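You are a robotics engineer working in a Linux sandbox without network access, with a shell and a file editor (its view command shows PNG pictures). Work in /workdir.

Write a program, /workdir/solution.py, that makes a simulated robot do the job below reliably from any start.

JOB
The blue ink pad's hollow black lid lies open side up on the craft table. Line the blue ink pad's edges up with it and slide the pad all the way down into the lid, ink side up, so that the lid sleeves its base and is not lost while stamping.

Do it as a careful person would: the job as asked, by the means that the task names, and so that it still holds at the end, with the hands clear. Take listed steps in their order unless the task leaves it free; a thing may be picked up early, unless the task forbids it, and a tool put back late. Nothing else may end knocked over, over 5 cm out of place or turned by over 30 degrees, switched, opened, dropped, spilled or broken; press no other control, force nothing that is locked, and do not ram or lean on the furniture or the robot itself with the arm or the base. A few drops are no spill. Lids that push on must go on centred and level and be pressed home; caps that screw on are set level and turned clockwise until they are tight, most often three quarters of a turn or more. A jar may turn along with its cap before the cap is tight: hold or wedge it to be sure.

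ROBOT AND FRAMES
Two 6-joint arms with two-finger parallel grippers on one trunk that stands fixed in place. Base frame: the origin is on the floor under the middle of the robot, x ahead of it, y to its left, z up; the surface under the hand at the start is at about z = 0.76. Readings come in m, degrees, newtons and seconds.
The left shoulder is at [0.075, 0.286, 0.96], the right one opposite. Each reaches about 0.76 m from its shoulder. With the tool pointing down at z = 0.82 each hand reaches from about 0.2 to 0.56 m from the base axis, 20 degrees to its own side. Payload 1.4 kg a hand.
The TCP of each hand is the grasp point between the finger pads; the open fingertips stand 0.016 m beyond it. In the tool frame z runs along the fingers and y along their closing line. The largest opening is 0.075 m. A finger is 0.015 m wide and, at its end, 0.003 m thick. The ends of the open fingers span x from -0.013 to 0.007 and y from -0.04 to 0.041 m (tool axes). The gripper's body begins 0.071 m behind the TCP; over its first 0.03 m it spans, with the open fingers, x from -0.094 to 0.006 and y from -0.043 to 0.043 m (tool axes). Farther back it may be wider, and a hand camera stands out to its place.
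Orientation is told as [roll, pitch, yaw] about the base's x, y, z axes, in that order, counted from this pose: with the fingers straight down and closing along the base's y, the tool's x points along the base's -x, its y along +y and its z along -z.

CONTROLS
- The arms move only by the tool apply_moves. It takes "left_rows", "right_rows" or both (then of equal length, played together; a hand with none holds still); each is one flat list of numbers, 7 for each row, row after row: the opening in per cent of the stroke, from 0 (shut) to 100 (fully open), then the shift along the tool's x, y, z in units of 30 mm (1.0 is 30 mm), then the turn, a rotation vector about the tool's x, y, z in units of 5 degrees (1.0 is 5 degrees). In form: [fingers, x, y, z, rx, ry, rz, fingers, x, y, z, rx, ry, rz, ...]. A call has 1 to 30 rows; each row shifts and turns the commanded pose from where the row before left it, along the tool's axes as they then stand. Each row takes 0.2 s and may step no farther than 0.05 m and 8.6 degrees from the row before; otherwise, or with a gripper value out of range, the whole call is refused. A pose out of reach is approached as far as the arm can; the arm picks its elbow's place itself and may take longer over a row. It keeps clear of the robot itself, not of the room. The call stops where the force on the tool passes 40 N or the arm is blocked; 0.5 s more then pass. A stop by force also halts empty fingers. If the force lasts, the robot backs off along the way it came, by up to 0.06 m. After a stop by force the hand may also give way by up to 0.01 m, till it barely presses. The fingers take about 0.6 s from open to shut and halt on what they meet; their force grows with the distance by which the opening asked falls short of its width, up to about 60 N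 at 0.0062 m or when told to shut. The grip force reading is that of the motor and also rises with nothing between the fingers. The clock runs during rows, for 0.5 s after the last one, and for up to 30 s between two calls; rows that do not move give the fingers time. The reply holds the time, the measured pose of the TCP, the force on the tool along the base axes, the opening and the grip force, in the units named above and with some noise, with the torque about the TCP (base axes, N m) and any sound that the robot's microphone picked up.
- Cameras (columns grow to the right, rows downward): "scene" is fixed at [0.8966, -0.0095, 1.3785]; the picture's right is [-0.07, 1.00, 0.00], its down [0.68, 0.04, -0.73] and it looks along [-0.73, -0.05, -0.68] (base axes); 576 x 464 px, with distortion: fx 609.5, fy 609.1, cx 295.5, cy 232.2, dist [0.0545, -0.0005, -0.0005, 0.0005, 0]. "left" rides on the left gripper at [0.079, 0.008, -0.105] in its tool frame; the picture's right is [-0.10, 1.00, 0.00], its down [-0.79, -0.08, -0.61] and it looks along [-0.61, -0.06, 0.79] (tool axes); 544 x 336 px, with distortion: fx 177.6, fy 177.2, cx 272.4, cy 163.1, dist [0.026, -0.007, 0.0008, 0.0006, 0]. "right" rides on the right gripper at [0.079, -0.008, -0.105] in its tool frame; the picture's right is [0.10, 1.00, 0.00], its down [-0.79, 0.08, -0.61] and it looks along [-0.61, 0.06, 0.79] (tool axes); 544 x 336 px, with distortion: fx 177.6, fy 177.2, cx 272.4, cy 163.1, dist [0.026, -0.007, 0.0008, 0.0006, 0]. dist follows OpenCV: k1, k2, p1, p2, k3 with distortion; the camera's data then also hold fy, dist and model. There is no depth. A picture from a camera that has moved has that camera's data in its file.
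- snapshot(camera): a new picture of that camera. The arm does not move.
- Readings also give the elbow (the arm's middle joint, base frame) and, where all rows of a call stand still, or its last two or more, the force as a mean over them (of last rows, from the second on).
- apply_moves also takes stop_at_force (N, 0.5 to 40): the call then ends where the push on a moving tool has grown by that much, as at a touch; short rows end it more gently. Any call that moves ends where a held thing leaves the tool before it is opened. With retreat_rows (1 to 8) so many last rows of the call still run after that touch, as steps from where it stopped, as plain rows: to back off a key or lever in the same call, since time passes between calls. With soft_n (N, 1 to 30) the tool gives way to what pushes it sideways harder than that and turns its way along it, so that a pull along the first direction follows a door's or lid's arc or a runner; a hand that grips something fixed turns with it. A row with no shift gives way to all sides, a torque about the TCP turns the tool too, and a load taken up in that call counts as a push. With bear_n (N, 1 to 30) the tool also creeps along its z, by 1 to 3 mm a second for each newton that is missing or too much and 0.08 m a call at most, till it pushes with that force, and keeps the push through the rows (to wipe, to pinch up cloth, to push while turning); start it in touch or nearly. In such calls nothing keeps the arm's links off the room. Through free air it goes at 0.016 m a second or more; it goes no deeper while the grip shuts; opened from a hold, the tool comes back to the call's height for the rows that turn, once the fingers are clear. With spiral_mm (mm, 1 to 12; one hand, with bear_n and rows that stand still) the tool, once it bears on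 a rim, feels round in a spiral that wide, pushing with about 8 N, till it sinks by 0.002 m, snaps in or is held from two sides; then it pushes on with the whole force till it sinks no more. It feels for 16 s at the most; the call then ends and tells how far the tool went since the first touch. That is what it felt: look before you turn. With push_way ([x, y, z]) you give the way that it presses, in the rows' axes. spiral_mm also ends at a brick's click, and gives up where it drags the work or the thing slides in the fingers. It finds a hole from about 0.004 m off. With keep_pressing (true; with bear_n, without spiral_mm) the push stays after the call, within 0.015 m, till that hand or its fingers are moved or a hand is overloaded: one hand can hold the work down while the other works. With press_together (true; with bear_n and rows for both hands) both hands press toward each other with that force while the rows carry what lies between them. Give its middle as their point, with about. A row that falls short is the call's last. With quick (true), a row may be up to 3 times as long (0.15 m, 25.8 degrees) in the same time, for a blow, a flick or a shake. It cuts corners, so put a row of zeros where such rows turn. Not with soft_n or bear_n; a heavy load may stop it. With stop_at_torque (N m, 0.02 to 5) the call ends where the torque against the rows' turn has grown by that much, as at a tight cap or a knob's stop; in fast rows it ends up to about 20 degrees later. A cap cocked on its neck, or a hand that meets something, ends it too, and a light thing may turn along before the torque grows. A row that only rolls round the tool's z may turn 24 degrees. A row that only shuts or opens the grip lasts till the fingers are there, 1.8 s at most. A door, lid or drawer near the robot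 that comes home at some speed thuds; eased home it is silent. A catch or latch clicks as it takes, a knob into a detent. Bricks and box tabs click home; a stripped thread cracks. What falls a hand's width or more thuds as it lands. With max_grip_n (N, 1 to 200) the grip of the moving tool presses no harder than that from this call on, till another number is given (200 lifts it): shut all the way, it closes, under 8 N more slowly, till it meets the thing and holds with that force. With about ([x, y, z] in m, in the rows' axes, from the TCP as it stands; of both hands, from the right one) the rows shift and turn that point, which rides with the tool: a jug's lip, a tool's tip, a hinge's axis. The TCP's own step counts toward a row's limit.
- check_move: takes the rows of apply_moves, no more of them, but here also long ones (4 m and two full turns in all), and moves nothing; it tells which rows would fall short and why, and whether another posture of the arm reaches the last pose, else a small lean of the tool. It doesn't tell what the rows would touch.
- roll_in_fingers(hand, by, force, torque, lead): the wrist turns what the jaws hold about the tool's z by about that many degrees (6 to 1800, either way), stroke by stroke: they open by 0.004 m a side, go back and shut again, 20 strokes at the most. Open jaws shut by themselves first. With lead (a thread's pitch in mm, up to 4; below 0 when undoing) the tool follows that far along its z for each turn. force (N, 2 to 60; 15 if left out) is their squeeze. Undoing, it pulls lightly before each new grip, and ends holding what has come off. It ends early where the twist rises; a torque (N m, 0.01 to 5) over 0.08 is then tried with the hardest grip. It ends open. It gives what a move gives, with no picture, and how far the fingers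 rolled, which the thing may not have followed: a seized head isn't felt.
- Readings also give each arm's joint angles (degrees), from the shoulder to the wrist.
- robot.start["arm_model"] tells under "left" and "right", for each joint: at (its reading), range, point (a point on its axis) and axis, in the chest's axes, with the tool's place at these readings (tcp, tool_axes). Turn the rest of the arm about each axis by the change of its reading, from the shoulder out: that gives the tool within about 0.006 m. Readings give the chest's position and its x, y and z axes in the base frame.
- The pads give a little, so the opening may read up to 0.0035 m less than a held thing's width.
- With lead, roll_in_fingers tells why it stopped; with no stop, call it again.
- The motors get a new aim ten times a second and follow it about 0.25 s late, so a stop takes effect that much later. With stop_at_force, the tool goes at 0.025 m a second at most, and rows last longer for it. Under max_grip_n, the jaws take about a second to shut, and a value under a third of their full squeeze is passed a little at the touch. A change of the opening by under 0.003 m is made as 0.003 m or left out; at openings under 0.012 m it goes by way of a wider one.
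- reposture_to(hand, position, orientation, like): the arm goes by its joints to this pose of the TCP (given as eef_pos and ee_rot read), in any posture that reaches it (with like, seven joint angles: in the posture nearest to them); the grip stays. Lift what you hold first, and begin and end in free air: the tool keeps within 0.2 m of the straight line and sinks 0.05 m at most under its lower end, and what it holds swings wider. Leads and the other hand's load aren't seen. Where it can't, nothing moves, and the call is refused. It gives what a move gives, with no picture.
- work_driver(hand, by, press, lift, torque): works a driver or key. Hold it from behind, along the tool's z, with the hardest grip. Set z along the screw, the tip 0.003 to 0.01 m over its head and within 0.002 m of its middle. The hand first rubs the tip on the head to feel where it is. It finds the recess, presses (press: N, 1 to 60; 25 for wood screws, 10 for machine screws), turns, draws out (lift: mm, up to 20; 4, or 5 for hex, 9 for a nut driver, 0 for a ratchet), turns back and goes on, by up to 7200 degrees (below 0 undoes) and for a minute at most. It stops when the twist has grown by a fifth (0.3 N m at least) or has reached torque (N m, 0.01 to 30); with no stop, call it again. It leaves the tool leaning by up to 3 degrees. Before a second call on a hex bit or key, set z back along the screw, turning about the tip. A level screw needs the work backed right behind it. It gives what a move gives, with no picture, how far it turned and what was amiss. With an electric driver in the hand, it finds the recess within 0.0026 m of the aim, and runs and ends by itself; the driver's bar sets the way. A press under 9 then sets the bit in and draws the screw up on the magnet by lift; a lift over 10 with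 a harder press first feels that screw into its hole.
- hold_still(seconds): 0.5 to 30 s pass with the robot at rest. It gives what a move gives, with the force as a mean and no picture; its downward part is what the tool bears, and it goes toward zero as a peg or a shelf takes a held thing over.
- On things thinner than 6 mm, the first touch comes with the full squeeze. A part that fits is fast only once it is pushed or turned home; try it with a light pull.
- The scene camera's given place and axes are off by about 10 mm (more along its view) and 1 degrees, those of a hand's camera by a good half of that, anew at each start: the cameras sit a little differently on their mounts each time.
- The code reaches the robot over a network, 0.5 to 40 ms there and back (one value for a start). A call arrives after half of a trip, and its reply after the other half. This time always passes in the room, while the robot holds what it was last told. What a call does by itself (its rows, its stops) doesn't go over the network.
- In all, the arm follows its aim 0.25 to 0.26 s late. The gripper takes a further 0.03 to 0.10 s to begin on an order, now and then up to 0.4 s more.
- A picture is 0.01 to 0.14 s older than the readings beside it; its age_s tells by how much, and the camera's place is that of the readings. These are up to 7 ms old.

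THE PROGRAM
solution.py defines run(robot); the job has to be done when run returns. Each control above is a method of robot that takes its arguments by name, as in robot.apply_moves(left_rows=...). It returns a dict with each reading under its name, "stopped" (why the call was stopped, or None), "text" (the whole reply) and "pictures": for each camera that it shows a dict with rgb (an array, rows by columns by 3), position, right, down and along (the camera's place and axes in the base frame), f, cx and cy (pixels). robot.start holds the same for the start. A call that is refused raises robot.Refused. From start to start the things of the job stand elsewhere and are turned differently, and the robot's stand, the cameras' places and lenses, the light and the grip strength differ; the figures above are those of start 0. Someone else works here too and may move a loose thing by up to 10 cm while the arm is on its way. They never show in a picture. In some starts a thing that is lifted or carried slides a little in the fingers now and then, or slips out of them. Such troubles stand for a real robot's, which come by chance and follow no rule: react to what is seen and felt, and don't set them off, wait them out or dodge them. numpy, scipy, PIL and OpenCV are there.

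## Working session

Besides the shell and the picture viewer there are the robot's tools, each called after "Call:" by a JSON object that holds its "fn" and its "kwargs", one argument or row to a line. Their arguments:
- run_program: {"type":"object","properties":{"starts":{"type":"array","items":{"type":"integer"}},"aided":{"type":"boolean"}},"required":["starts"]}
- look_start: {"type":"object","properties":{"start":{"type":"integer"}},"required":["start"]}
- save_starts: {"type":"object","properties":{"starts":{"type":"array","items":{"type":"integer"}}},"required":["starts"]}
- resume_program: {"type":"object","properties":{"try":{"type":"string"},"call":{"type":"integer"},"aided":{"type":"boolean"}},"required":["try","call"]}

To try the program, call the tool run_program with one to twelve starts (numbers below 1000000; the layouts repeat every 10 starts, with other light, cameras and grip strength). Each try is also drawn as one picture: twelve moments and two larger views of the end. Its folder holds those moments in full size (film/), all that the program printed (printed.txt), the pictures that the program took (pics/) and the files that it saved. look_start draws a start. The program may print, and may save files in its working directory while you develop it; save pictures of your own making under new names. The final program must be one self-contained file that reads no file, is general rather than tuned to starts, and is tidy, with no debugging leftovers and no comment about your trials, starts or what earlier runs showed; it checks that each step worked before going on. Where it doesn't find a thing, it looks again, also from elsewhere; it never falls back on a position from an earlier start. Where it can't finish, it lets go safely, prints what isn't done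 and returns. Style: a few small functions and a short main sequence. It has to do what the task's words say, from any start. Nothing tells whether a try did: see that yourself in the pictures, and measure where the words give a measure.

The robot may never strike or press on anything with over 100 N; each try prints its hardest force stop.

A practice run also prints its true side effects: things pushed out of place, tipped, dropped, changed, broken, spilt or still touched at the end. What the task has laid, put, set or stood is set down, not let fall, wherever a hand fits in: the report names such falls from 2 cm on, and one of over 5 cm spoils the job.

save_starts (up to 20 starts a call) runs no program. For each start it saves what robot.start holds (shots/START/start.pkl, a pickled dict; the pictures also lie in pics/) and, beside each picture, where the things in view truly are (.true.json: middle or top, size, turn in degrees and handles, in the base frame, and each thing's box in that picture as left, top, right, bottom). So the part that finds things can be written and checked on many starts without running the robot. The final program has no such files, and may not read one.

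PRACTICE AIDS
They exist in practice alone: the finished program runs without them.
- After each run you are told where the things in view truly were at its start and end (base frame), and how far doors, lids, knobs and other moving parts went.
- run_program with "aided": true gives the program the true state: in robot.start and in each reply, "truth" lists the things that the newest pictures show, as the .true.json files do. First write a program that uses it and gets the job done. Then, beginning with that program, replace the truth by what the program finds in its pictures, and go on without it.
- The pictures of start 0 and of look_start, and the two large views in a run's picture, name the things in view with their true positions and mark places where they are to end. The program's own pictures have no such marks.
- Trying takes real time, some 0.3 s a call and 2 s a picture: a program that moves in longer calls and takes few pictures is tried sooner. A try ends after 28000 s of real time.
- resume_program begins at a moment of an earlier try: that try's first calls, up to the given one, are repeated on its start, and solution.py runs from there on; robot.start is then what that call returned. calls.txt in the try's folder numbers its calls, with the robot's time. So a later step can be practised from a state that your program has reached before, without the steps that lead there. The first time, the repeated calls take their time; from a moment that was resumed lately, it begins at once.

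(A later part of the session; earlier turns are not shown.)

Call:
{"fn": "run_program", "kwargs": {
  "starts": [20010,21121,22232,23343,24454,25565,26676,27787,28898,29909],
  "aided": false
}}

```text
start 20010: the program ran to its end; ended at 71 s after 60 calls; force stops 0; side effects: none; picture: runs/040_start20010/film.png
truly, at the start (base frame, m): ink pad middle [0.41, -0.113, 0.767], turned -135.0 degrees; ink pad lid middle [0.53, -0.021, 0.765], turned -105.0 degrees; fine paint brush middle [0.492, -0.388, 0.763], turned -41.0 degrees; thin paint brush middle [0.5, -0.408, 0.764], turned -38.0 degrees; practice card middle [0.601, -0.262, 0.76], turned -131.0 degrees; medium paint brush middle [0.52, -0.401, 0.765], turned -45.0 degrees; thick paint brush middle [0.494, -0.427, 0.766], turned -30.0 degrees; narrow brush towel middle [0.523, -0.412, 0.76], its own corners [[0.468, -0.304, 0.76], [0.413, -0.362, 0.76], [0.578, -0.52, 0.762], [0.633, -0.463, 0.761]], 100% lying open; bottom-edge tape strip middle [0.36, -0.53, 0.764], turned -121.0 degrees
truly, at the end (base frame, m): ink pad middle [0.531, -0.023, 0.768], turned -104.0 degrees; ink pad lid middle [0.53, -0.023, 0.765], turned -105.0 degrees; bottom-edge tape strip middle [0.36, -0.53, 0.764], turned -121.0 degrees; white wax crayon middle [0.418, -0.552, 0.768], turned 48.0 degrees; left-edge tape strip middle [0.449, -0.521, 0.764], turned 149.0 degrees; fine paint brush middle [0.492, -0.388, 0.763], turned -41.0 degrees; watercolour card middle [0.419, -0.566, 0.764], turned -121.0 degrees; large craft mat middle [0.41, -0.57, 0.761], turned -133.0 degrees; small craft mat middle [0.421, -0.568, 0.762], turned -121.0 degrees; thick paint brush middle [0.494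, -0.427, 0.766], turned -30.0 degrees; thin paint brush middle [0.5, -0.408, 0.764], turned -38.0 degrees; medium paint brush middle [0.52, -0.401, 0.765], turned -45.0 degrees; right-edge tape strip middle [0.392, -0.614, 0.764], turned 149.0 degrees; crimson paint pan middle [0.24, -0.641, 0.766], turned -146.0 degrees; mixing flap middle [0.174, -0.629, 0.771], turned to 180.0 degrees (shut 0.0, open 180.0); narrow brush towel middle [0.523, -0.412, 0.76], its own corners [[0.468, -0.304, 0.76], [0.413, -0.362, 0.76], [0.578, -0.52, 0.762], [0.633, -0.463, 0.761]], 100% lying open
truly, parts that move: mixing flap turns from 0 (shut) to 180 (open) degrees: 180 at the start, 180 to 180 on the way, 180 at the end
Starting over: the pad is not where it was.
The pad is seated in its lid.

start 21121: the program ran to its end; ended at 149 s after 162 calls; force stops 0; side effects: none; picture: runs/040_start21121/film.png
truly, at the start (base frame, m): ink pad middle [0.445, -0.148, 0.767], turned -135.0 degrees; ink pad lid middle [0.566, -0.057, 0.765], turned -105.0 degrees; fine paint brush middle [0.527, -0.423, 0.763], turned -41.0 degrees; thin paint brush middle [0.535, -0.443, 0.764], turned -38.0 degrees; medium paint brush middle [0.555, -0.436, 0.765], turned -45.0 degrees; thick paint brush middle [0.529, -0.463, 0.766], turned -30.0 degrees; narrow brush towel middle [0.558, -0.448, 0.76], its own corners [[0.503, -0.34, 0.76], [0.448, -0.397, 0.76], [0.613, -0.556, 0.762], [0.668, -0.498, 0.761]], 100% lying open; bottom-edge tape strip middle [0.396, -0.565, 0.764], turned -121.0 degrees; practice card middle [0.636, -0.297, 0.76], turned -131.0 degrees; left-edge tape strip middle [0.484, -0.556, 0.764], turned 149.0 degrees; white wax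 crayon middle [0.453, -0.588, 0.768], turned 48.0 degrees; watercolour card middle [0.455, -0.602, 0.764], turned -121.0 degrees; large craft mat middle [0.446, -0.605, 0.761], turned -133.0 degrees
truly, at the end (base frame, m): ink pad middle [0.563, -0.06, 0.768], turned -104.0 degrees; ink pad lid middle [0.564, -0.059, 0.765], turned -104.0 degrees; bottom-edge tape strip middle [0.396, -0.565, 0.764], turned -121.0 degrees; fine paint brush middle [0.527, -0.423, 0.763], turned -41.0 degrees; white wax crayon middle [0.453, -0.588, 0.768], turned 48.0 degrees; left-edge tape strip middle [0.484, -0.556, 0.764], turned 149.0 degrees; thin paint brush middle [0.535, -0.443, 0.764], turned -38.0 degrees; thick paint brush middle [0.529, -0.463, 0.766], turned -30.0 degrees; large craft mat middle [0.446, -0.605, 0.761], turned -133.0 degrees; watercolour card middle [0.455, -0.602, 0.764], turned -121.0 degrees; mixing flap middle [0.21, -0.664, 0.771], turned to 180.0 degrees (shut 0.0, open 180.0); small craft mat middle [0.456, -0.603, 0.762], turned -121.0 degrees; medium paint brush middle [0.555, -0.436, 0.765], turned -45.0 degrees; crimson paint pan middle [0.276, -0.676, 0.766], turned -146.0 degrees; narrow brush towel middle [0.558, -0.448, 0.76], its own corners [[0.503, -0.34, 0.76], [0.448, -0.397, 0.76], [0.613, -0.556, 0.762], [0.668, -0.498, 0.761]], 100% lying open; dark violet paint pan middle [0.258, -0.688, 0.766], turned -146.0 degrees
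truly, parts that move: mixing flap turns from 0 (shut) to 180 (open) degrees: 180 at the start, 180 to 180 on the way, 180 at the end
Starting over: the right arm was stopped: stopped in row 10 (right hand): the held thing left the tool; the commanded pose is now the measured one.
Starting over: the right arm was stopped: stopped in row 1 (right hand): the held thing left the tool; the commanded pose is now the measured one.
Starting over: the right arm was stopped: stopped in row 4 (right hand): the held thing left the tool; the commanded pose is now the measured one.
Starting over: the right arm was stopped: stopped in row 5 (right hand): the held thing left the tool; the commanded pose is now the measured one.
The pad is seated in its lid.

start 22232: the program ran to its end; ended at 58 s after 55 calls; force stops 0; side effects: none; picture: runs/040_start22232/film.png
truly, at the start (base frame, m): ink pad middle [0.41, 0.028, 0.767], turned -135.0 degrees; ink pad lid middle [0.53, 0.12, 0.765], turned -105.0 degrees; crimson paint pan middle [0.24, -0.499, 0.766], turned -146.0 degrees; bottom-edge tape strip middle [0.36, -0.388, 0.764], turned -121.0 degrees; dark violet paint pan middle [0.223, -0.511, 0.766], turned -146.0 degrees; teal paint pan middle [0.259, -0.529, 0.766], turned -146.0 degrees; mixing flap middle [0.174, -0.487, 0.771], turned to 180.0 degrees (shut 0.0, open 180.0); right-edge tape strip middle [0.392, -0.472, 0.764], turned 149.0 degrees; ochre paint pan middle [0.242, -0.54, 0.766], turned -146.0 degrees; orange pan of yellow paint middle [0.207, -0.522, 0.766], turned -146.0 degrees; white wax crayon middle [0.418, -0.411, 0.768], turned 48.0 degrees; large craft mat middle [0.41, -0.428, 0.761], turned -133.0 degrees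; blue paint pan middle [0.228, -0.55, 0.766], turned -146.0 degrees; watercolour card middle [0.419, -0.425, 0.764], turned -121.0 degrees; watercolour tin middle [0.211, -0.541, 0.766], turned -146.0 degrees; small craft mat middle [0.421, -0.427, 0.762], turned -121.0 degrees
truly, at the end (base frame, m): ink pad middle [0.528, 0.12, 0.768], turned -105.0 degrees; ink pad lid middle [0.529, 0.12, 0.765], turned -105.0 degrees; crimson paint pan middle [0.24, -0.499, 0.766], turned -146.0 degrees; bottom-edge tape strip middle [0.36, -0.388, 0.764], turned -121.0 degrees; dark violet paint pan middle [0.223, -0.511, 0.766], turned -146.0 degrees; teal paint pan middle [0.259, -0.529, 0.766], turned -146.0 degrees; mixing flap middle [0.174, -0.487, 0.771], turned to 180.0 degrees (shut 0.0, open 180.0); right-edge tape strip middle [0.392, -0.472, 0.764], turned 149.0 degrees; ochre paint pan middle [0.242, -0.54, 0.766], turned -146.0 degrees; orange pan of yellow paint middle [0.207, -0.522, 0.766], turned -146.0 degrees; white wax crayon middle [0.418, -0.411, 0.768], turned 48.0 degrees; large craft mat middle [0.41, -0.428, 0.761], turned -133.0 degrees; blue paint pan middle [0.228, -0.55, 0.766], turned -146.0 degrees; watercolour card middle [0.419, -0.425, 0.764], turned -121.0 degrees; watercolour tin middle [0.211, -0.541, 0.766], turned -146.0 degrees; small craft mat middle [0.421, -0.427, 0.762], turned -121.0 degrees
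truly, parts that move: mixing flap turns from 0 (shut) to 180 (open) degrees: 180 at the start, 180 to 180 on the way, 180 at the end
Starting over: the pad is not where it was.
The pad is seated in its lid.

start 23343: the program ran to its end; ended at 78 s after 82 calls; force stops 0; side effects: none; picture: runs/040_start23343/film.png
truly, at the start (base frame, m): ink pad middle [0.41, -0.042, 0.767], turned -135.0 degrees; ink pad lid middle [0.53, 0.05, 0.765], turned -105.0 degrees; fine paint brush middle [0.492, -0.317, 0.763], turned -41.0 degrees; thin paint brush middle [0.5, -0.337, 0.764], turned -38.0 degrees; medium paint brush middle [0.52, -0.33, 0.765], turned -45.0 degrees; thick paint brush middle [0.494, -0.357, 0.766], turned -30.0 degrees; narrow brush towel middle [0.523, -0.342, 0.76], its own corners [[0.468, -0.234, 0.76], [0.413, -0.291, 0.76], [0.578, -0.45, 0.762], [0.633, -0.392, 0.761]], 100% lying open; practice card middle [0.601, -0.191, 0.76], turned -131.0 degrees; bottom-edge tape strip middle [0.36, -0.459, 0.764], turned -121.0 degrees; left-edge tape strip middle [0.449, -0.45, 0.764], turned 149.0 degrees; white wax crayon middle [0.418, -0.482, 0.768], turned 48.0 degrees; watercolour card middle [0.419, -0.496, 0.764], turned -121.0 degrees; large craft mat middle [0.41, -0.499, 0.761], turned -133.0 degrees; small craft mat middle [0.421, -0.497, 0.762], turned -121.0 degrees; flat greeting card middle [0.686, -0.078, 0.76], turned -138.0 degrees
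truly, at the end (base frame, m): ink pad middle [0.525, 0.045, 0.768], turned -107.0 degrees; ink pad lid middle [0.526, 0.045, 0.765], turned -106.0 degrees; bottom-edge tape strip middle [0.36, -0.459, 0.764], turned -121.0 degrees; white wax crayon middle [0.418, -0.482, 0.768], turned 48.0 degrees; large craft mat middle [0.41, -0.499, 0.761], turned -133.0 degrees; watercolour card middle [0.419, -0.496, 0.764], turned -121.0 degrees; crimson paint pan middle [0.24, -0.57, 0.766], turned -146.0 degrees; small craft mat middle [0.421, -0.497, 0.762], turned -121.0 degrees; left-edge tape strip middle [0.449, -0.45, 0.764], turned 149.0 degrees; mixing flap middle [0.175, -0.558, 0.771], turned to 180.0 degrees (shut 0.0, open 180.0); right-edge tape strip middle [0.392, -0.543, 0.764], turned 149.0 degrees; dark violet paint pan middle [0.223, -0.582, 0.766], turned -146.0 degrees; teal paint pan middle [0.259, -0.6, 0.766], turned -146.0 degrees; orange pan of yellow paint middle [0.207, -0.592, 0.766], turned -146.0 degrees; ochre paint pan middle [0.242, -0.611, 0.766], turned -146.0 degrees; pink paint pan middle [0.189, -0.605, 0.766], turned -146.0 degrees
truly, parts that move: mixing flap turns from 0 (shut) to 180 (open) degrees: 180 at the start, 180 to 180 on the way, 180 at the end
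Starting over: the pad is not where it was.
The pad is seated in its lid.

start 24454: the program ran to its end; ended at 60 s after 58 calls; force stops 0; side effects: none; picture: runs/040_start24454/film.png
truly, at the start (base frame, m): ink pad middle [0.41, -0.042, 0.767], turned -135.0 degrees; ink pad lid middle [0.53, 0.05, 0.765], turned -105.0 degrees; fine paint brush middle [0.492, -0.317, 0.763], turned -41.0 degrees; thin paint brush middle [0.5, -0.337, 0.764], turned -38.0 degrees; medium paint brush middle [0.52, -0.33, 0.765], turned -45.0 degrees; thick paint brush middle [0.494, -0.357, 0.766], turned -30.0 degrees; narrow brush towel middle [0.523, -0.342, 0.76], its own corners [[0.468, -0.234, 0.76], [0.413, -0.291, 0.76], [0.578, -0.45, 0.762], [0.633, -0.392, 0.761]], 100% lying open; practice card middle [0.601, -0.191, 0.76], turned -131.0 degrees; bottom-edge tape strip middle [0.36, -0.459, 0.764], turned -121.0 degrees; left-edge tape strip middle [0.449, -0.45, 0.764], turned 149.0 degrees; white wax crayon middle [0.418, -0.482, 0.768], turned 48.0 degrees; watercolour card middle [0.419, -0.496, 0.764], turned -121.0 degrees; large craft mat middle [0.41, -0.499, 0.761], turned -133.0 degrees; small craft mat middle [0.421, -0.497, 0.762], turned -121.0 degrees; flat greeting card middle [0.686, -0.078, 0.76], turned -138.0 degrees
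truly, at the end (base frame, m): ink pad middle [0.527, 0.047, 0.768], turned -105.0 degrees; ink pad lid middle [0.528, 0.048, 0.765], turned -105.0 degrees; bottom-edge tape strip middle [0.36, -0.459, 0.764], turned -121.0 degrees; white wax crayon middle [0.418, -0.482, 0.768], turned 48.0 degrees; large craft mat middle [0.41, -0.499, 0.761], turned -133.0 degrees; watercolour card middle [0.419, -0.496, 0.764], turned -121.0 degrees; crimson paint pan middle [0.24, -0.57, 0.766], turned -146.0 degrees; small craft mat middle [0.421, -0.497, 0.762], turned -121.0 degrees; left-edge tape strip middle [0.449, -0.45, 0.764], turned 149.0 degrees; mixing flap middle [0.175, -0.558, 0.771], turned to 180.0 degrees (shut 0.0, open 180.0); right-edge tape strip middle [0.392, -0.543, 0.764], turned 149.0 degrees; dark violet paint pan middle [0.223, -0.582, 0.766], turned -146.0 degrees; teal paint pan middle [0.259, -0.6, 0.766], turned -146.0 degrees; orange pan of yellow paint middle [0.207, -0.592, 0.766], turned -146.0 degrees; ochre paint pan middle [0.242, -0.611, 0.766], turned -146.0 degrees; pink paint pan middle [0.189, -0.605, 0.766], turned -146.0 degrees
truly, parts that move: mixing flap turns from 0 (shut) to 180 (open) degrees: 180 at the start, 180 to 180 on the way, 180 at the end
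The pad is seated in its lid.

start 25565: the program ran to its end; ended at 58 s after 55 calls; force stops 0; side effects: none; picture: runs/040_start25565/film.png
truly, at the start (base frame, m): ink pad middle [0.375, -0.007, 0.767], turned -135.0 degrees; ink pad lid middle [0.495, 0.085, 0.765], turned -105.0 degrees; fine paint brush middle [0.457, -0.282, 0.763], turned -41.0 degrees; thin paint brush middle [0.465, -0.302, 0.764], turned -38.0 degrees; practice card middle [0.566, -0.155, 0.76], turned -131.0 degrees; medium paint brush middle [0.485, -0.295, 0.765], turned -45.0 degrees; thick paint brush middle [0.458, -0.321, 0.766], turned -30.0 degrees; narrow brush towel middle [0.488, -0.306, 0.76], its own corners [[0.433, -0.198, 0.76], [0.378, -0.255, 0.76], [0.543, -0.414, 0.762], [0.598, -0.357, 0.761]], 100% lying open; bottom-edge tape strip middle [0.325, -0.424, 0.764], turned -121.0 degrees
truly, at the end (base frame, m): ink pad middle [0.494, 0.085, 0.768], turned -105.0 degrees; ink pad lid middle [0.494, 0.085, 0.765], turned -105.0 degrees; bottom-edge tape strip middle [0.325, -0.424, 0.764], turned -121.0 degrees; white wax crayon middle [0.382, -0.446, 0.768], turned 48.0 degrees; large craft mat middle [0.375, -0.464, 0.761], turned -133.0 degrees; watercolour card middle [0.384, -0.46, 0.764], turned -121.0 degrees; small craft mat middle [0.385, -0.462, 0.762], turned -121.0 degrees; right-edge tape strip middle [0.357, -0.508, 0.764], turned 149.0 degrees; left-edge tape strip middle [0.414, -0.414, 0.764], turned 149.0 degrees; crimson paint pan middle [0.205, -0.535, 0.766], turned -146.0 degrees; teal paint pan middle [0.224, -0.564, 0.766], turned -146.0 degrees; ochre paint pan middle [0.207, -0.575, 0.766], turned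 -146.0 degrees; top-edge tape strip middle [0.443, -0.496, 0.764], turned -121.0 degrees; thick paint brush middle [0.458, -0.321, 0.766], turned -30.0 degrees; watercolour tin middle [0.175, -0.576, 0.766], turned -146.0 degrees; thin paint brush middle [0.465, -0.302, 0.764], turned -38.0 degrees
The pad is seated in its lid.

start 26676: the program ran to its end; ended at 57 s after 56 calls; force stops 0; side effects: none; picture: runs/040_start26676/film.png
truly, at the start (base frame, m): ink pad middle [0.375, -0.007, 0.767], turned -135.0 degrees; ink pad lid middle [0.495, 0.085, 0.765], turned -105.0 degrees; fine paint brush middle [0.457, -0.282, 0.763], turned -41.0 degrees; thin paint brush middle [0.465, -0.302, 0.764], turned -38.0 degrees; medium paint brush middle [0.485, -0.295, 0.765], turned -45.0 degrees; thick paint brush middle [0.458, -0.321, 0.766], turned -30.0 degrees; practice card middle [0.566, -0.155, 0.76], turned -131.0 degrees; narrow brush towel middle [0.488, -0.306, 0.76], its own corners [[0.433, -0.198, 0.76], [0.378, -0.255, 0.76], [0.543, -0.414, 0.762], [0.598, -0.357, 0.761]], 100% lying open; bottom-edge tape strip middle [0.325, -0.424, 0.764], turned -121.0 degrees; left-edge tape strip middle [0.414, -0.414, 0.764], turned 149.0 degrees; white wax crayon middle [0.382, -0.446, 0.768], turned 48.0 degrees; flat greeting card middle [0.651, -0.042, 0.76], turned -138.0 degrees; watercolour card middle [0.384, -0.46, 0.764], turned -121.0 degrees; small craft mat middle [0.385, -0.462, 0.762], turned -121.0 degrees; large craft mat middle [0.375, -0.464, 0.761], turned -133.0 degrees; sketching pencil middle [0.644, -0.318, 0.763], turned -53.0 degrees
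truly, at the end (base frame, m): ink pad middle [0.493, 0.084, 0.768], turned -105.0 degrees; ink pad lid middle [0.494, 0.084, 0.765], turned -105.0 degrees; bottom-edge tape strip middle [0.325, -0.424, 0.764], turned -121.0 degrees; white wax crayon middle [0.382, -0.446, 0.768], turned 48.0 degrees; large craft mat middle [0.375, -0.464, 0.761], turned -133.0 degrees; watercolour card middle [0.384, -0.46, 0.764], turned -121.0 degrees; small craft mat middle [0.385, -0.462, 0.762], turned -121.0 degrees; right-edge tape strip middle [0.357, -0.508, 0.764], turned 149.0 degrees; left-edge tape strip middle [0.414, -0.414, 0.764], turned 149.0 degrees; crimson paint pan middle [0.205, -0.535, 0.766], turned -146.0 degrees; teal paint pan middle [0.224, -0.564, 0.766], turned -146.0 degrees; ochre paint pan middle [0.207, -0.575, 0.766], turned -146.0 degrees; top-edge tape strip middle [0.443, -0.496, 0.764], turned -121.0 degrees; thick paint brush middle [0.458, -0.321, 0.766], turned -30.0 degrees; watercolour tin middle [0.175, -0.576, 0.766], turned -146.0 degrees; thin paint brush middle [0.465, -0.302, 0.764], turned -38.0 degrees
The pad is seated in its lid.

start 27787: the program ran to its end; ended at 70 s after 68 calls; force stops 0; side effects: none; picture: runs/040_start27787/film.png
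truly, at the start (base frame, m): ink pad middle [0.41, -0.042, 0.767], turned -135.0 degrees; ink pad lid middle [0.53, 0.049, 0.765], turned -105.0 degrees; fine paint brush middle [0.492, -0.317, 0.763], turned -41.0 degrees; thin paint brush middle [0.5, -0.337, 0.764], turned -38.0 degrees; medium paint brush middle [0.52, -0.33, 0.765], turned -45.0 degrees; thick paint brush middle [0.494, -0.357, 0.766], turned -30.0 degrees; narrow brush towel middle [0.523, -0.342, 0.76], its own corners [[0.468, -0.234, 0.76], [0.413, -0.291, 0.76], [0.578, -0.45, 0.762], [0.633, -0.392, 0.761]], 100% lying open; practice card middle [0.601, -0.191, 0.76], turned -131.0 degrees; bottom-edge tape strip middle [0.36, -0.459, 0.764], turned -121.0 degrees; left-edge tape strip middle [0.449, -0.45, 0.764], turned 149.0 degrees; white wax crayon middle [0.418, -0.482, 0.768], turned 48.0 degrees; watercolour card middle [0.419, -0.496, 0.764], turned -121.0 degrees; small craft mat middle [0.421, -0.497, 0.762], turned -121.0 degrees; large craft mat middle [0.41, -0.499, 0.761], turned -133.0 degrees; flat greeting card middle [0.686, -0.078, 0.76], turned -138.0 degrees; right-edge tape strip middle [0.392, -0.543, 0.764], turned 149.0 degrees
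truly, at the end (base frame, m): ink pad middle [0.529, 0.047, 0.768], turned -104.0 degrees; ink pad lid middle [0.529, 0.047, 0.765], turned -105.0 degrees; bottom-edge tape strip middle [0.36, -0.459, 0.764], turned -121.0 degrees; white wax crayon middle [0.418, -0.482, 0.768], turned 48.0 degrees; large craft mat middle [0.41, -0.499, 0.761], turned -133.0 degrees; watercolour card middle [0.419, -0.496, 0.764], turned -121.0 degrees; crimson paint pan middle [0.24, -0.57, 0.766], turned -146.0 degrees; small craft mat middle [0.421, -0.497, 0.762], turned -121.0 degrees; left-edge tape strip middle [0.449, -0.45, 0.764], turned 149.0 degrees; mixing flap middle [0.174, -0.558, 0.771], turned to 180.0 degrees (shut 0.0, open 180.0); right-edge tape strip middle [0.392, -0.543, 0.764], turned 149.0 degrees; dark violet paint pan middle [0.223, -0.582, 0.766], turned -146.0 degrees; teal paint pan middle [0.259, -0.6, 0.766], turned -146.0 degrees; orange pan of yellow paint middle [0.207, -0.592, 0.766], turned -146.0 degrees; ochre paint pan middle [0.242, -0.611, 0.766], turned -146.0 degrees; thick paint brush middle [0.494, -0.357, 0.766], turned -30.0 degrees
truly, parts that move: mixing flap turns from 0 (shut) to 180 (open) degrees: 180 at the start, 180 to 180 on the way, 180 at the end
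Starting over: the pad is not where it was.
The pad is seated in its lid.

start 28898: the program ran to its end; ended at 50 s after 50 calls; force stops 0; side effects: none; picture: runs/040_start28898/film.png
truly, at the start (base frame, m): ink pad middle [0.445, -0.148, 0.767], turned -135.0 degrees; ink pad lid middle [0.566, -0.057, 0.765], turned -105.0 degrees; fine paint brush middle [0.527, -0.423, 0.763], turned -41.0 degrees; thin paint brush middle [0.535, -0.443, 0.764], turned -38.0 degrees; practice card middle [0.636, -0.297, 0.76], turned -131.0 degrees; medium paint brush middle [0.555, -0.436, 0.765], turned -45.0 degrees; thick paint brush middle [0.529, -0.463, 0.766], turned -30.0 degrees; narrow brush towel middle [0.558, -0.448, 0.76], its own corners [[0.503, -0.34, 0.76], [0.448, -0.397, 0.76], [0.613, -0.556, 0.762], [0.668, -0.498, 0.761]], 100% lying open; bottom-edge tape strip middle [0.396, -0.565, 0.764], turned -121.0 degrees; left-edge tape strip middle [0.484, -0.556, 0.764], turned 149.0 degrees; flat greeting card middle [0.721, -0.184, 0.76], turned -138.0 degrees; white wax crayon middle [0.453, -0.588, 0.768], turned 48.0 degrees
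truly, at the end (base frame, m): ink pad middle [0.565, -0.057, 0.768], turned -105.0 degrees; ink pad lid middle [0.565, -0.057, 0.765], turned -105.0 degrees; bottom-edge tape strip middle [0.396, -0.565, 0.764], turned -121.0 degrees; fine paint brush middle [0.527, -0.423, 0.763], turned -41.0 degrees; white wax crayon middle [0.453, -0.588, 0.768], turned 48.0 degrees; left-edge tape strip middle [0.484, -0.556, 0.764], turned 149.0 degrees; thin paint brush middle [0.535, -0.443, 0.764], turned -38.0 degrees; thick paint brush middle [0.529, -0.463, 0.766], turned -30.0 degrees; large craft mat middle [0.446, -0.605, 0.761], turned -133.0 degrees; watercolour card middle [0.455, -0.602, 0.764], turned -121.0 degrees; mixing flap middle [0.21, -0.664, 0.771], turned to 180.0 degrees (shut 0.0, open 180.0); small craft mat middle [0.456, -0.603, 0.762], turned -121.0 degrees; crimson paint pan middle [0.276, -0.676, 0.766], turned -146.0 degrees; medium paint brush middle [0.555, -0.436, 0.765], turned -45.0 degrees; narrow brush towel middle [0.558, -0.448, 0.76], its own corners [[0.503, -0.34, 0.76], [0.448, -0.397, 0.76], [0.613, -0.556, 0.762], [0.668, -0.498, 0.761]], 100% lying open; dark violet paint pan middle [0.258, -0.688, 0.766], turned -146.0 degrees
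truly, parts that move: mixing flap turns from 0 (shut) to 180 (open) degrees: 180 at the start, 180 to 180 on the way, 180 at the end
The pad is seated in its lid.

start 29909: the program ran to its end; ended at 95 s after 65 calls; force stops 0; side effects: none; picture: runs/040_start29909/film.png
truly, at the start (base frame, m): ink pad middle [0.516, 0.064, 0.767], turned -135.0 degrees; ink pad lid middle [0.636, 0.156, 0.765], turned -105.0 degrees; fine paint brush middle [0.598, -0.211, 0.763], turned -41.0 degrees; bottom-edge tape strip middle [0.466, -0.353, 0.764], turned -121.0 degrees; thin paint brush middle [0.606, -0.231, 0.764], turned -38.0 degrees; thick paint brush middle [0.6, -0.251, 0.766], turned -30.0 degrees; medium paint brush middle [0.626, -0.224, 0.765], turned -45.0 degrees
truly, at the end (base frame, m): ink pad middle [0.635, 0.155, 0.768], turned -106.0 degrees; ink pad lid middle [0.635, 0.156, 0.765], turned -106.0 degrees; mixing flap middle [0.281, -0.452, 0.771], turned to 180.0 degrees (shut 0.0, open 180.0); dark violet paint pan middle [0.329, -0.476, 0.766], turned -146.0 degrees; crimson paint pan middle [0.346, -0.464, 0.766], turned -146.0 degrees; orange pan of yellow paint middle [0.313, -0.486, 0.766], turned -146.0 degrees; pink paint pan middle [0.295, -0.499, 0.766], turned -146.0 degrees; dark indigo paint pan middle [0.281, -0.508, 0.766], turned -146.0 degrees; watercolour tin middle [0.317, -0.505, 0.766], turned -146.0 degrees; brown paint pan middle [0.268, -0.517, 0.766], turned -146.0 degrees; ochre paint pan middle [0.349, -0.505, 0.766], turned -146.0 degrees; teal paint pan middle [0.365, -0.494, 0.766], turned -146.0 degrees; blue paint pan middle [0.334, -0.515, 0.766], turned -146.0 degrees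; olive pan of lemon paint middle [0.319, -0.525, 0.766], turned -146.0 degrees; red paint pan middle [0.305, -0.534, 0.766], turned -146.0 degrees; dark green paint pan middle [0.289, -0.545, 0.766], turned -146.0 degrees
truly, parts that move: mixing flap turns from 0 (shut) to 180 (open) degrees: 180 at the start, 180 to 180 on the way, 180 at the end; watercolour tin lid turns from 0 (shut) to 180 (open) degrees: 180 at the start, 180 to 180 on the way, 180 at the end
Starting over: the pad is not where it was.
The pad is seated in its lid.
```

View /workdir/runs/040_start21121/film.png

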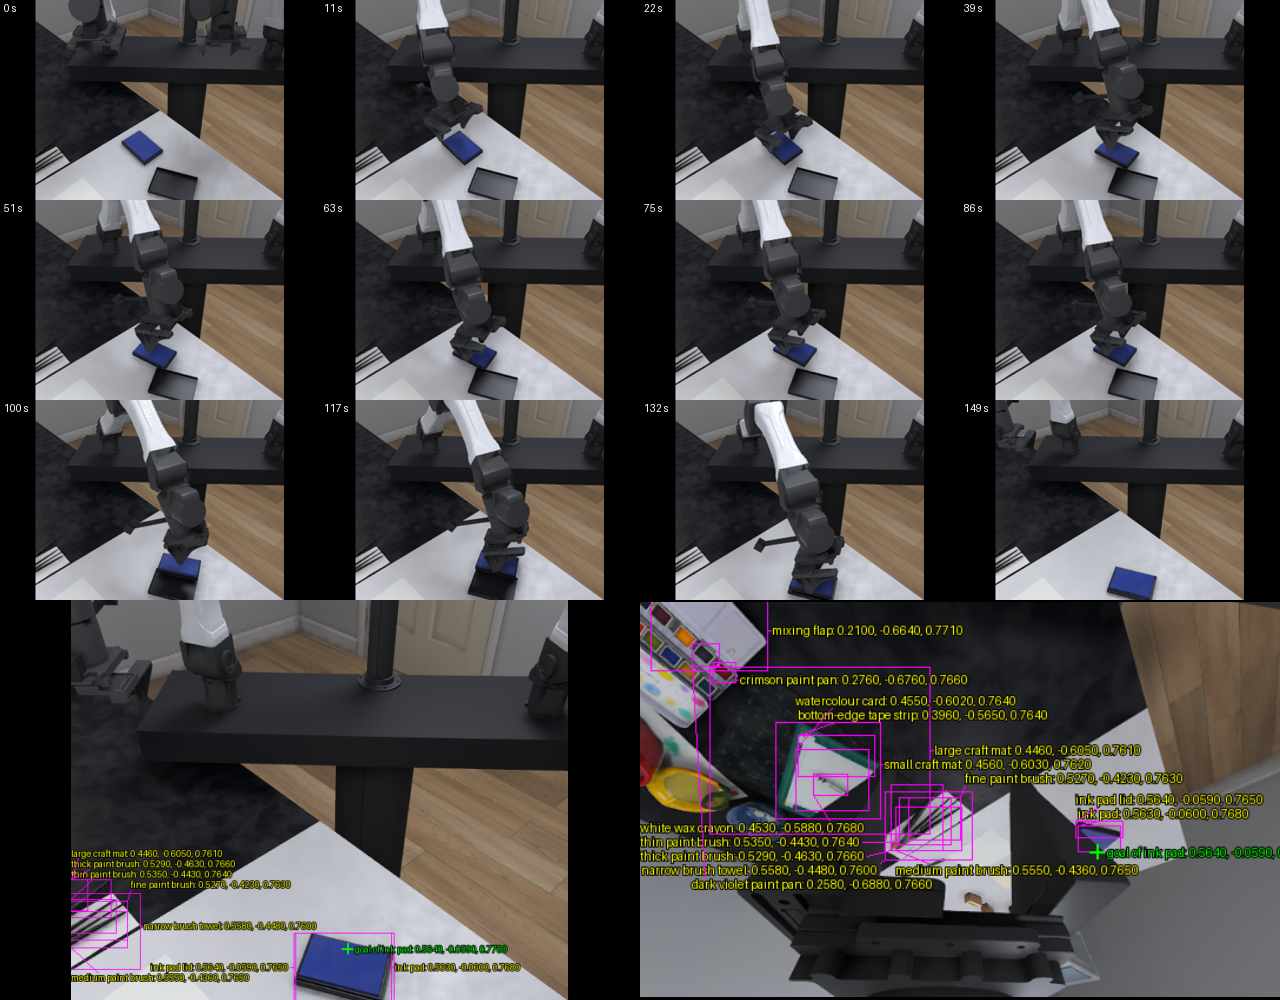

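View /workdir/runs/040_start29909/film.png

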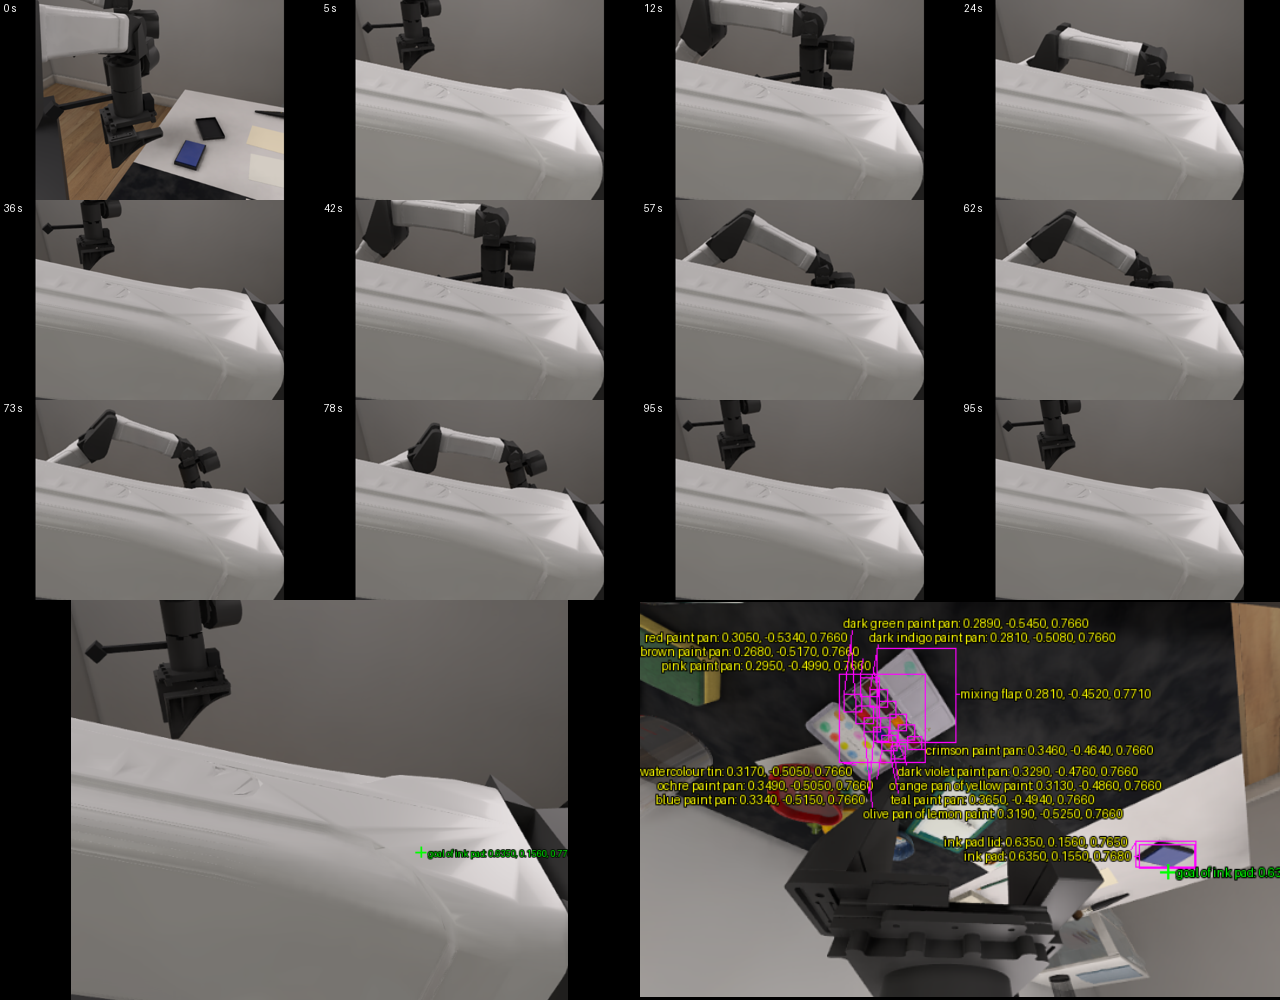

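```bash
cd /workdir && ls runs/040_start21121 runs/040_start21121/pics | head -100; cut -c1-170 runs/040_start21121/calls.txt | head -170
```

```text
runs/040_start21121:
calls.txt
film
film.png
pics
printed.txt
solution.py

runs/040_start21121/pics:
000_left.json
000_left.png
000_right.json
000_right.png
000_scene.json
000_scene.png
003_scene.json
003_scene.png
006_right.json
006_right.png
008_right.json
008_right.png
010_right.json
010_right.png
015_right.json
015_right.png
017_right.json
017_right.png
020_right.json
020_right.png
023_right.json
023_right.png
026_right.json
026_right.png
035_right.json
035_right.png
038_right.json
038_right.png
040_right.json
040_right.png
045_right.json
045_right.png
047_right.json
047_right.png
049_right.json
049_right.png
051_right.json
051_right.png
053_right.json
053_right.png
063_right.json
063_right.png
065_right.json
065_right.png
067_right.json
067_right.png
071_right.json
071_right.png
074_right.json
074_right.png
077_right.json
077_right.png
081_right.json
081_right.png
087_right.json
087_right.png
095_right.json
095_right.png
097_right.json
097_right.png
100_right.json
100_right.png
103_right.json
103_right.png
106_right.json
106_right.png
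109_right.json
109_right.png
111_right.json
111_right.png
113_right.json
113_right.png
121_right.json
121_right.png
127_right.json
127_right.png
130_right.json
130_right.png
132_right.json
132_right.png
135_right.json
135_right.png
137_right.json
137_right.png
140_right.json
140_right.png
142_right.json
142_right.png
145_right.json
145_right.png
152_right.json
1 3.1 s apply_moves
2 4.9 s apply_moves
3 4.9 s snapshot
4 11.1 s apply_moves
5 11.1 s snapshot
6 11.9 s apply_moves
7 11.9 s snapshot
8 13.1 s apply_moves
9 13.1 s snapshot
10 14.7 s apply_moves
11 15.7 s apply_moves
12 16.4 s apply_moves
13 16.4 s snapshot
14 17.6 s apply_moves
15 17.7 s snapshot
16 18.7 s apply_moves
17 19.4 s apply_moves
18 19.4 s snapshot
19 20.5 s apply_moves
20 21.2 s apply_moves
21 21.2 s snapshot
22 22.1 s apply_moves
23 22.1 s snapshot
24 23.5 s apply_moves
25 24.8 s apply_moves
26 26.0 s apply_moves
27 28.4 s apply_moves
28 29.9 s apply_moves
29 30.7 s apply_moves
30 31.5 s apply_moves
31 31.5 s snapshot
32 33.8 s apply_moves
33 33.8 s snapshot
34 35.0 s apply_moves
35 35.1 s snapshot
36 37.1 s apply_moves
37 38.0 s apply_moves
38 38.9 s apply_moves
39 38.9 s snapshot
40 40.1 s apply_moves
41 40.1 s snapshot
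42 41.1 s apply_moves
43 41.2 s snapshot
44 42.2 s apply_moves
45 42.2 s snapshot
46 43.0 s apply_moves
47 43.1 s snapshot
48 44.5 s apply_moves
49 45.8 s apply_moves
50 46.9 s apply_moves
51 47.9 s apply_moves
52 48.8 s apply_moves
53 50.7 s apply_moves
54 51.4 s apply_moves
55 51.5 s snapshot
56 53.7 s apply_moves
57 53.8 s snapshot
58 54.9 s apply_moves
59 54.9 s snapshot
60 57.0 s apply_moves
61 57.9 s apply_moves
62 57.9 s snapshot
63 59.1 s apply_moves
64 60.1 s apply_moves
65 60.1 s snapshot
66 61.1 s apply_moves
67 61.9 s apply_moves
68 61.9 s snapshot
69 62.9 s apply_moves
70 63.6 s apply_moves
71 63.7 s snapshot
72 64.5 s apply_moves
73 65.2 s apply_moves
74 66.0 s apply_moves
75 66.7 s apply_moves
76 67.6 s apply_moves
77 67.7 s snapshot
78 69.3 s apply_moves
79 72.3 s apply_moves
80 73.2 s apply_moves
81 74.7 s apply_moves
82 75.7 s apply_moves
83 75.7 s snapshot
84 79.5 s apply_moves
85 79.5 s snapshot
86 80.5 s apply_moves
87 80.5 s snapshot
88 82.3 s apply_moves
89 83.3 s apply_moves
90 83.3 s snapshot
91 84.5 s apply_moves
92 85.3 s apply_moves
93 85.3 s snapshot
94 86.3 s apply_moves
95 86.3 s snapshot
96 87.4 s apply_moves
97 87.4 s snapshot
98 88.2 s apply_moves
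99 88.2 s snapshot
100 89.7 s apply_moves
101 91.0 s apply_moves
102 92.2 s apply_moves
103 94.9 s apply_moves
104 95.8 s apply_moves
105 96.5 s apply_moves
106 96.6 s snapshot
107 99.6 s apply_moves
108 101.1 s apply_moves
109 102.1 s apply_moves
110 102.8 s apply_moves
111 102.8 s snapshot
112 105.3 s apply_moves
113 105.3 s snapshot
114 106.5 s apply_moves
115 106.5 s snapshot
116 108.6 s apply_moves
117 109.5 s apply_moves
118 109.6 s snapshot
119 110.8 s apply_moves
120 110.8 s snapshot
121 111.8 s apply_moves
122 111.9 s snapshot
123 112.9 s apply_moves
124 112.9 s snapshot
125 113.8 s apply_moves
126 114.5 s apply_moves
127 114.5 s snapshot
128 115.9 s apply_moves
129 117.3 s apply_moves
130 118.6 s apply_moves
131 119.9 s apply_moves
132 120.7 s apply_moves
133 120.7 s snapshot
134 122.4 s apply_moves
135 123.3 s apply_moves
136 123.4 s snapshot
137 124.9 s apply_moves
138 124.9 s snapshot
139 126.0 s apply_moves
140 126.1 s snapshot
141 127.0 s apply_moves
142 127.0 s snapshot
143 128.4 s apply_moves
144 128.4 s snapshot
145 129.6 s apply_moves
146 129.7 s snapshot
147 131.1 s apply_moves
148 131.1 s snapshot
149 132.4 s apply_moves
150 132.4 s snapshot
151 133.5 s apply_moves
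152 133.5 s snapshot
153 135.1 s apply_moves
154 136.2 s apply_moves
155 137.0 s apply_moves
156 137.0 s snapshot
157 143.1 s apply_moves
158 143.8 s apply_moves
159 143.8 s snapshot
160 144.9 s apply_moves
161 145.7 s apply_moves
162 149.4 s apply_moves
```

```bash
cd /workdir && ls runs/040_start21121/pics/*_right.png | sed 's/.*\///' | tr '\n' ' '; python3 - <<'E'
import cv2, numpy as np, glob
d='runs/040_start21121/pics/'
names=['026','035','053','063','081','087','109','111','113','121','140','142']
ims=[]
for n in names:
    im=cv2.imread(d+n+'_right.png')
    im=(255*(im/255.)**0.7).astype(np.uint8)[60:330,110:440]
    cv2.putText(im,n,(5,20),0,0.7,(0,255,255),2)
    ims.append(im)
cv2.imwrite('dev/slips21121.png',np.vstack([np.hstack(ims[i:i+4]) for i in (0,4,8)]))
E
```

```text
000_right.png 006_right.png 008_right.png 010_right.png 015_right.png 017_right.png 020_right.png 023_right.png 026_right.png 035_right.png 038_right.png 040_right.png 045_right.png 047_right.png 049_right.png 051_right.png 053_right.png 063_right.png 065_right.png 067_right.png 071_right.png 074_right.png 077_right.png 081_right.png 087_right.png 095_right.png 097_right.png 100_right.png 103_right.png 106_right.png 109_right.png 111_right.png 113_right.png 121_right.png 127_right.png 130_right.png 132_right.png 135_right.png 137_right.png 140_right.png 142_right.png 145_right.png 152_right.png 155_right.png 158_right.png 160_right.png 162_right.png 164_right.png 166_right.png 168_right.png 171_right.png 173_right.png 177_right.png 181_right.png 
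```

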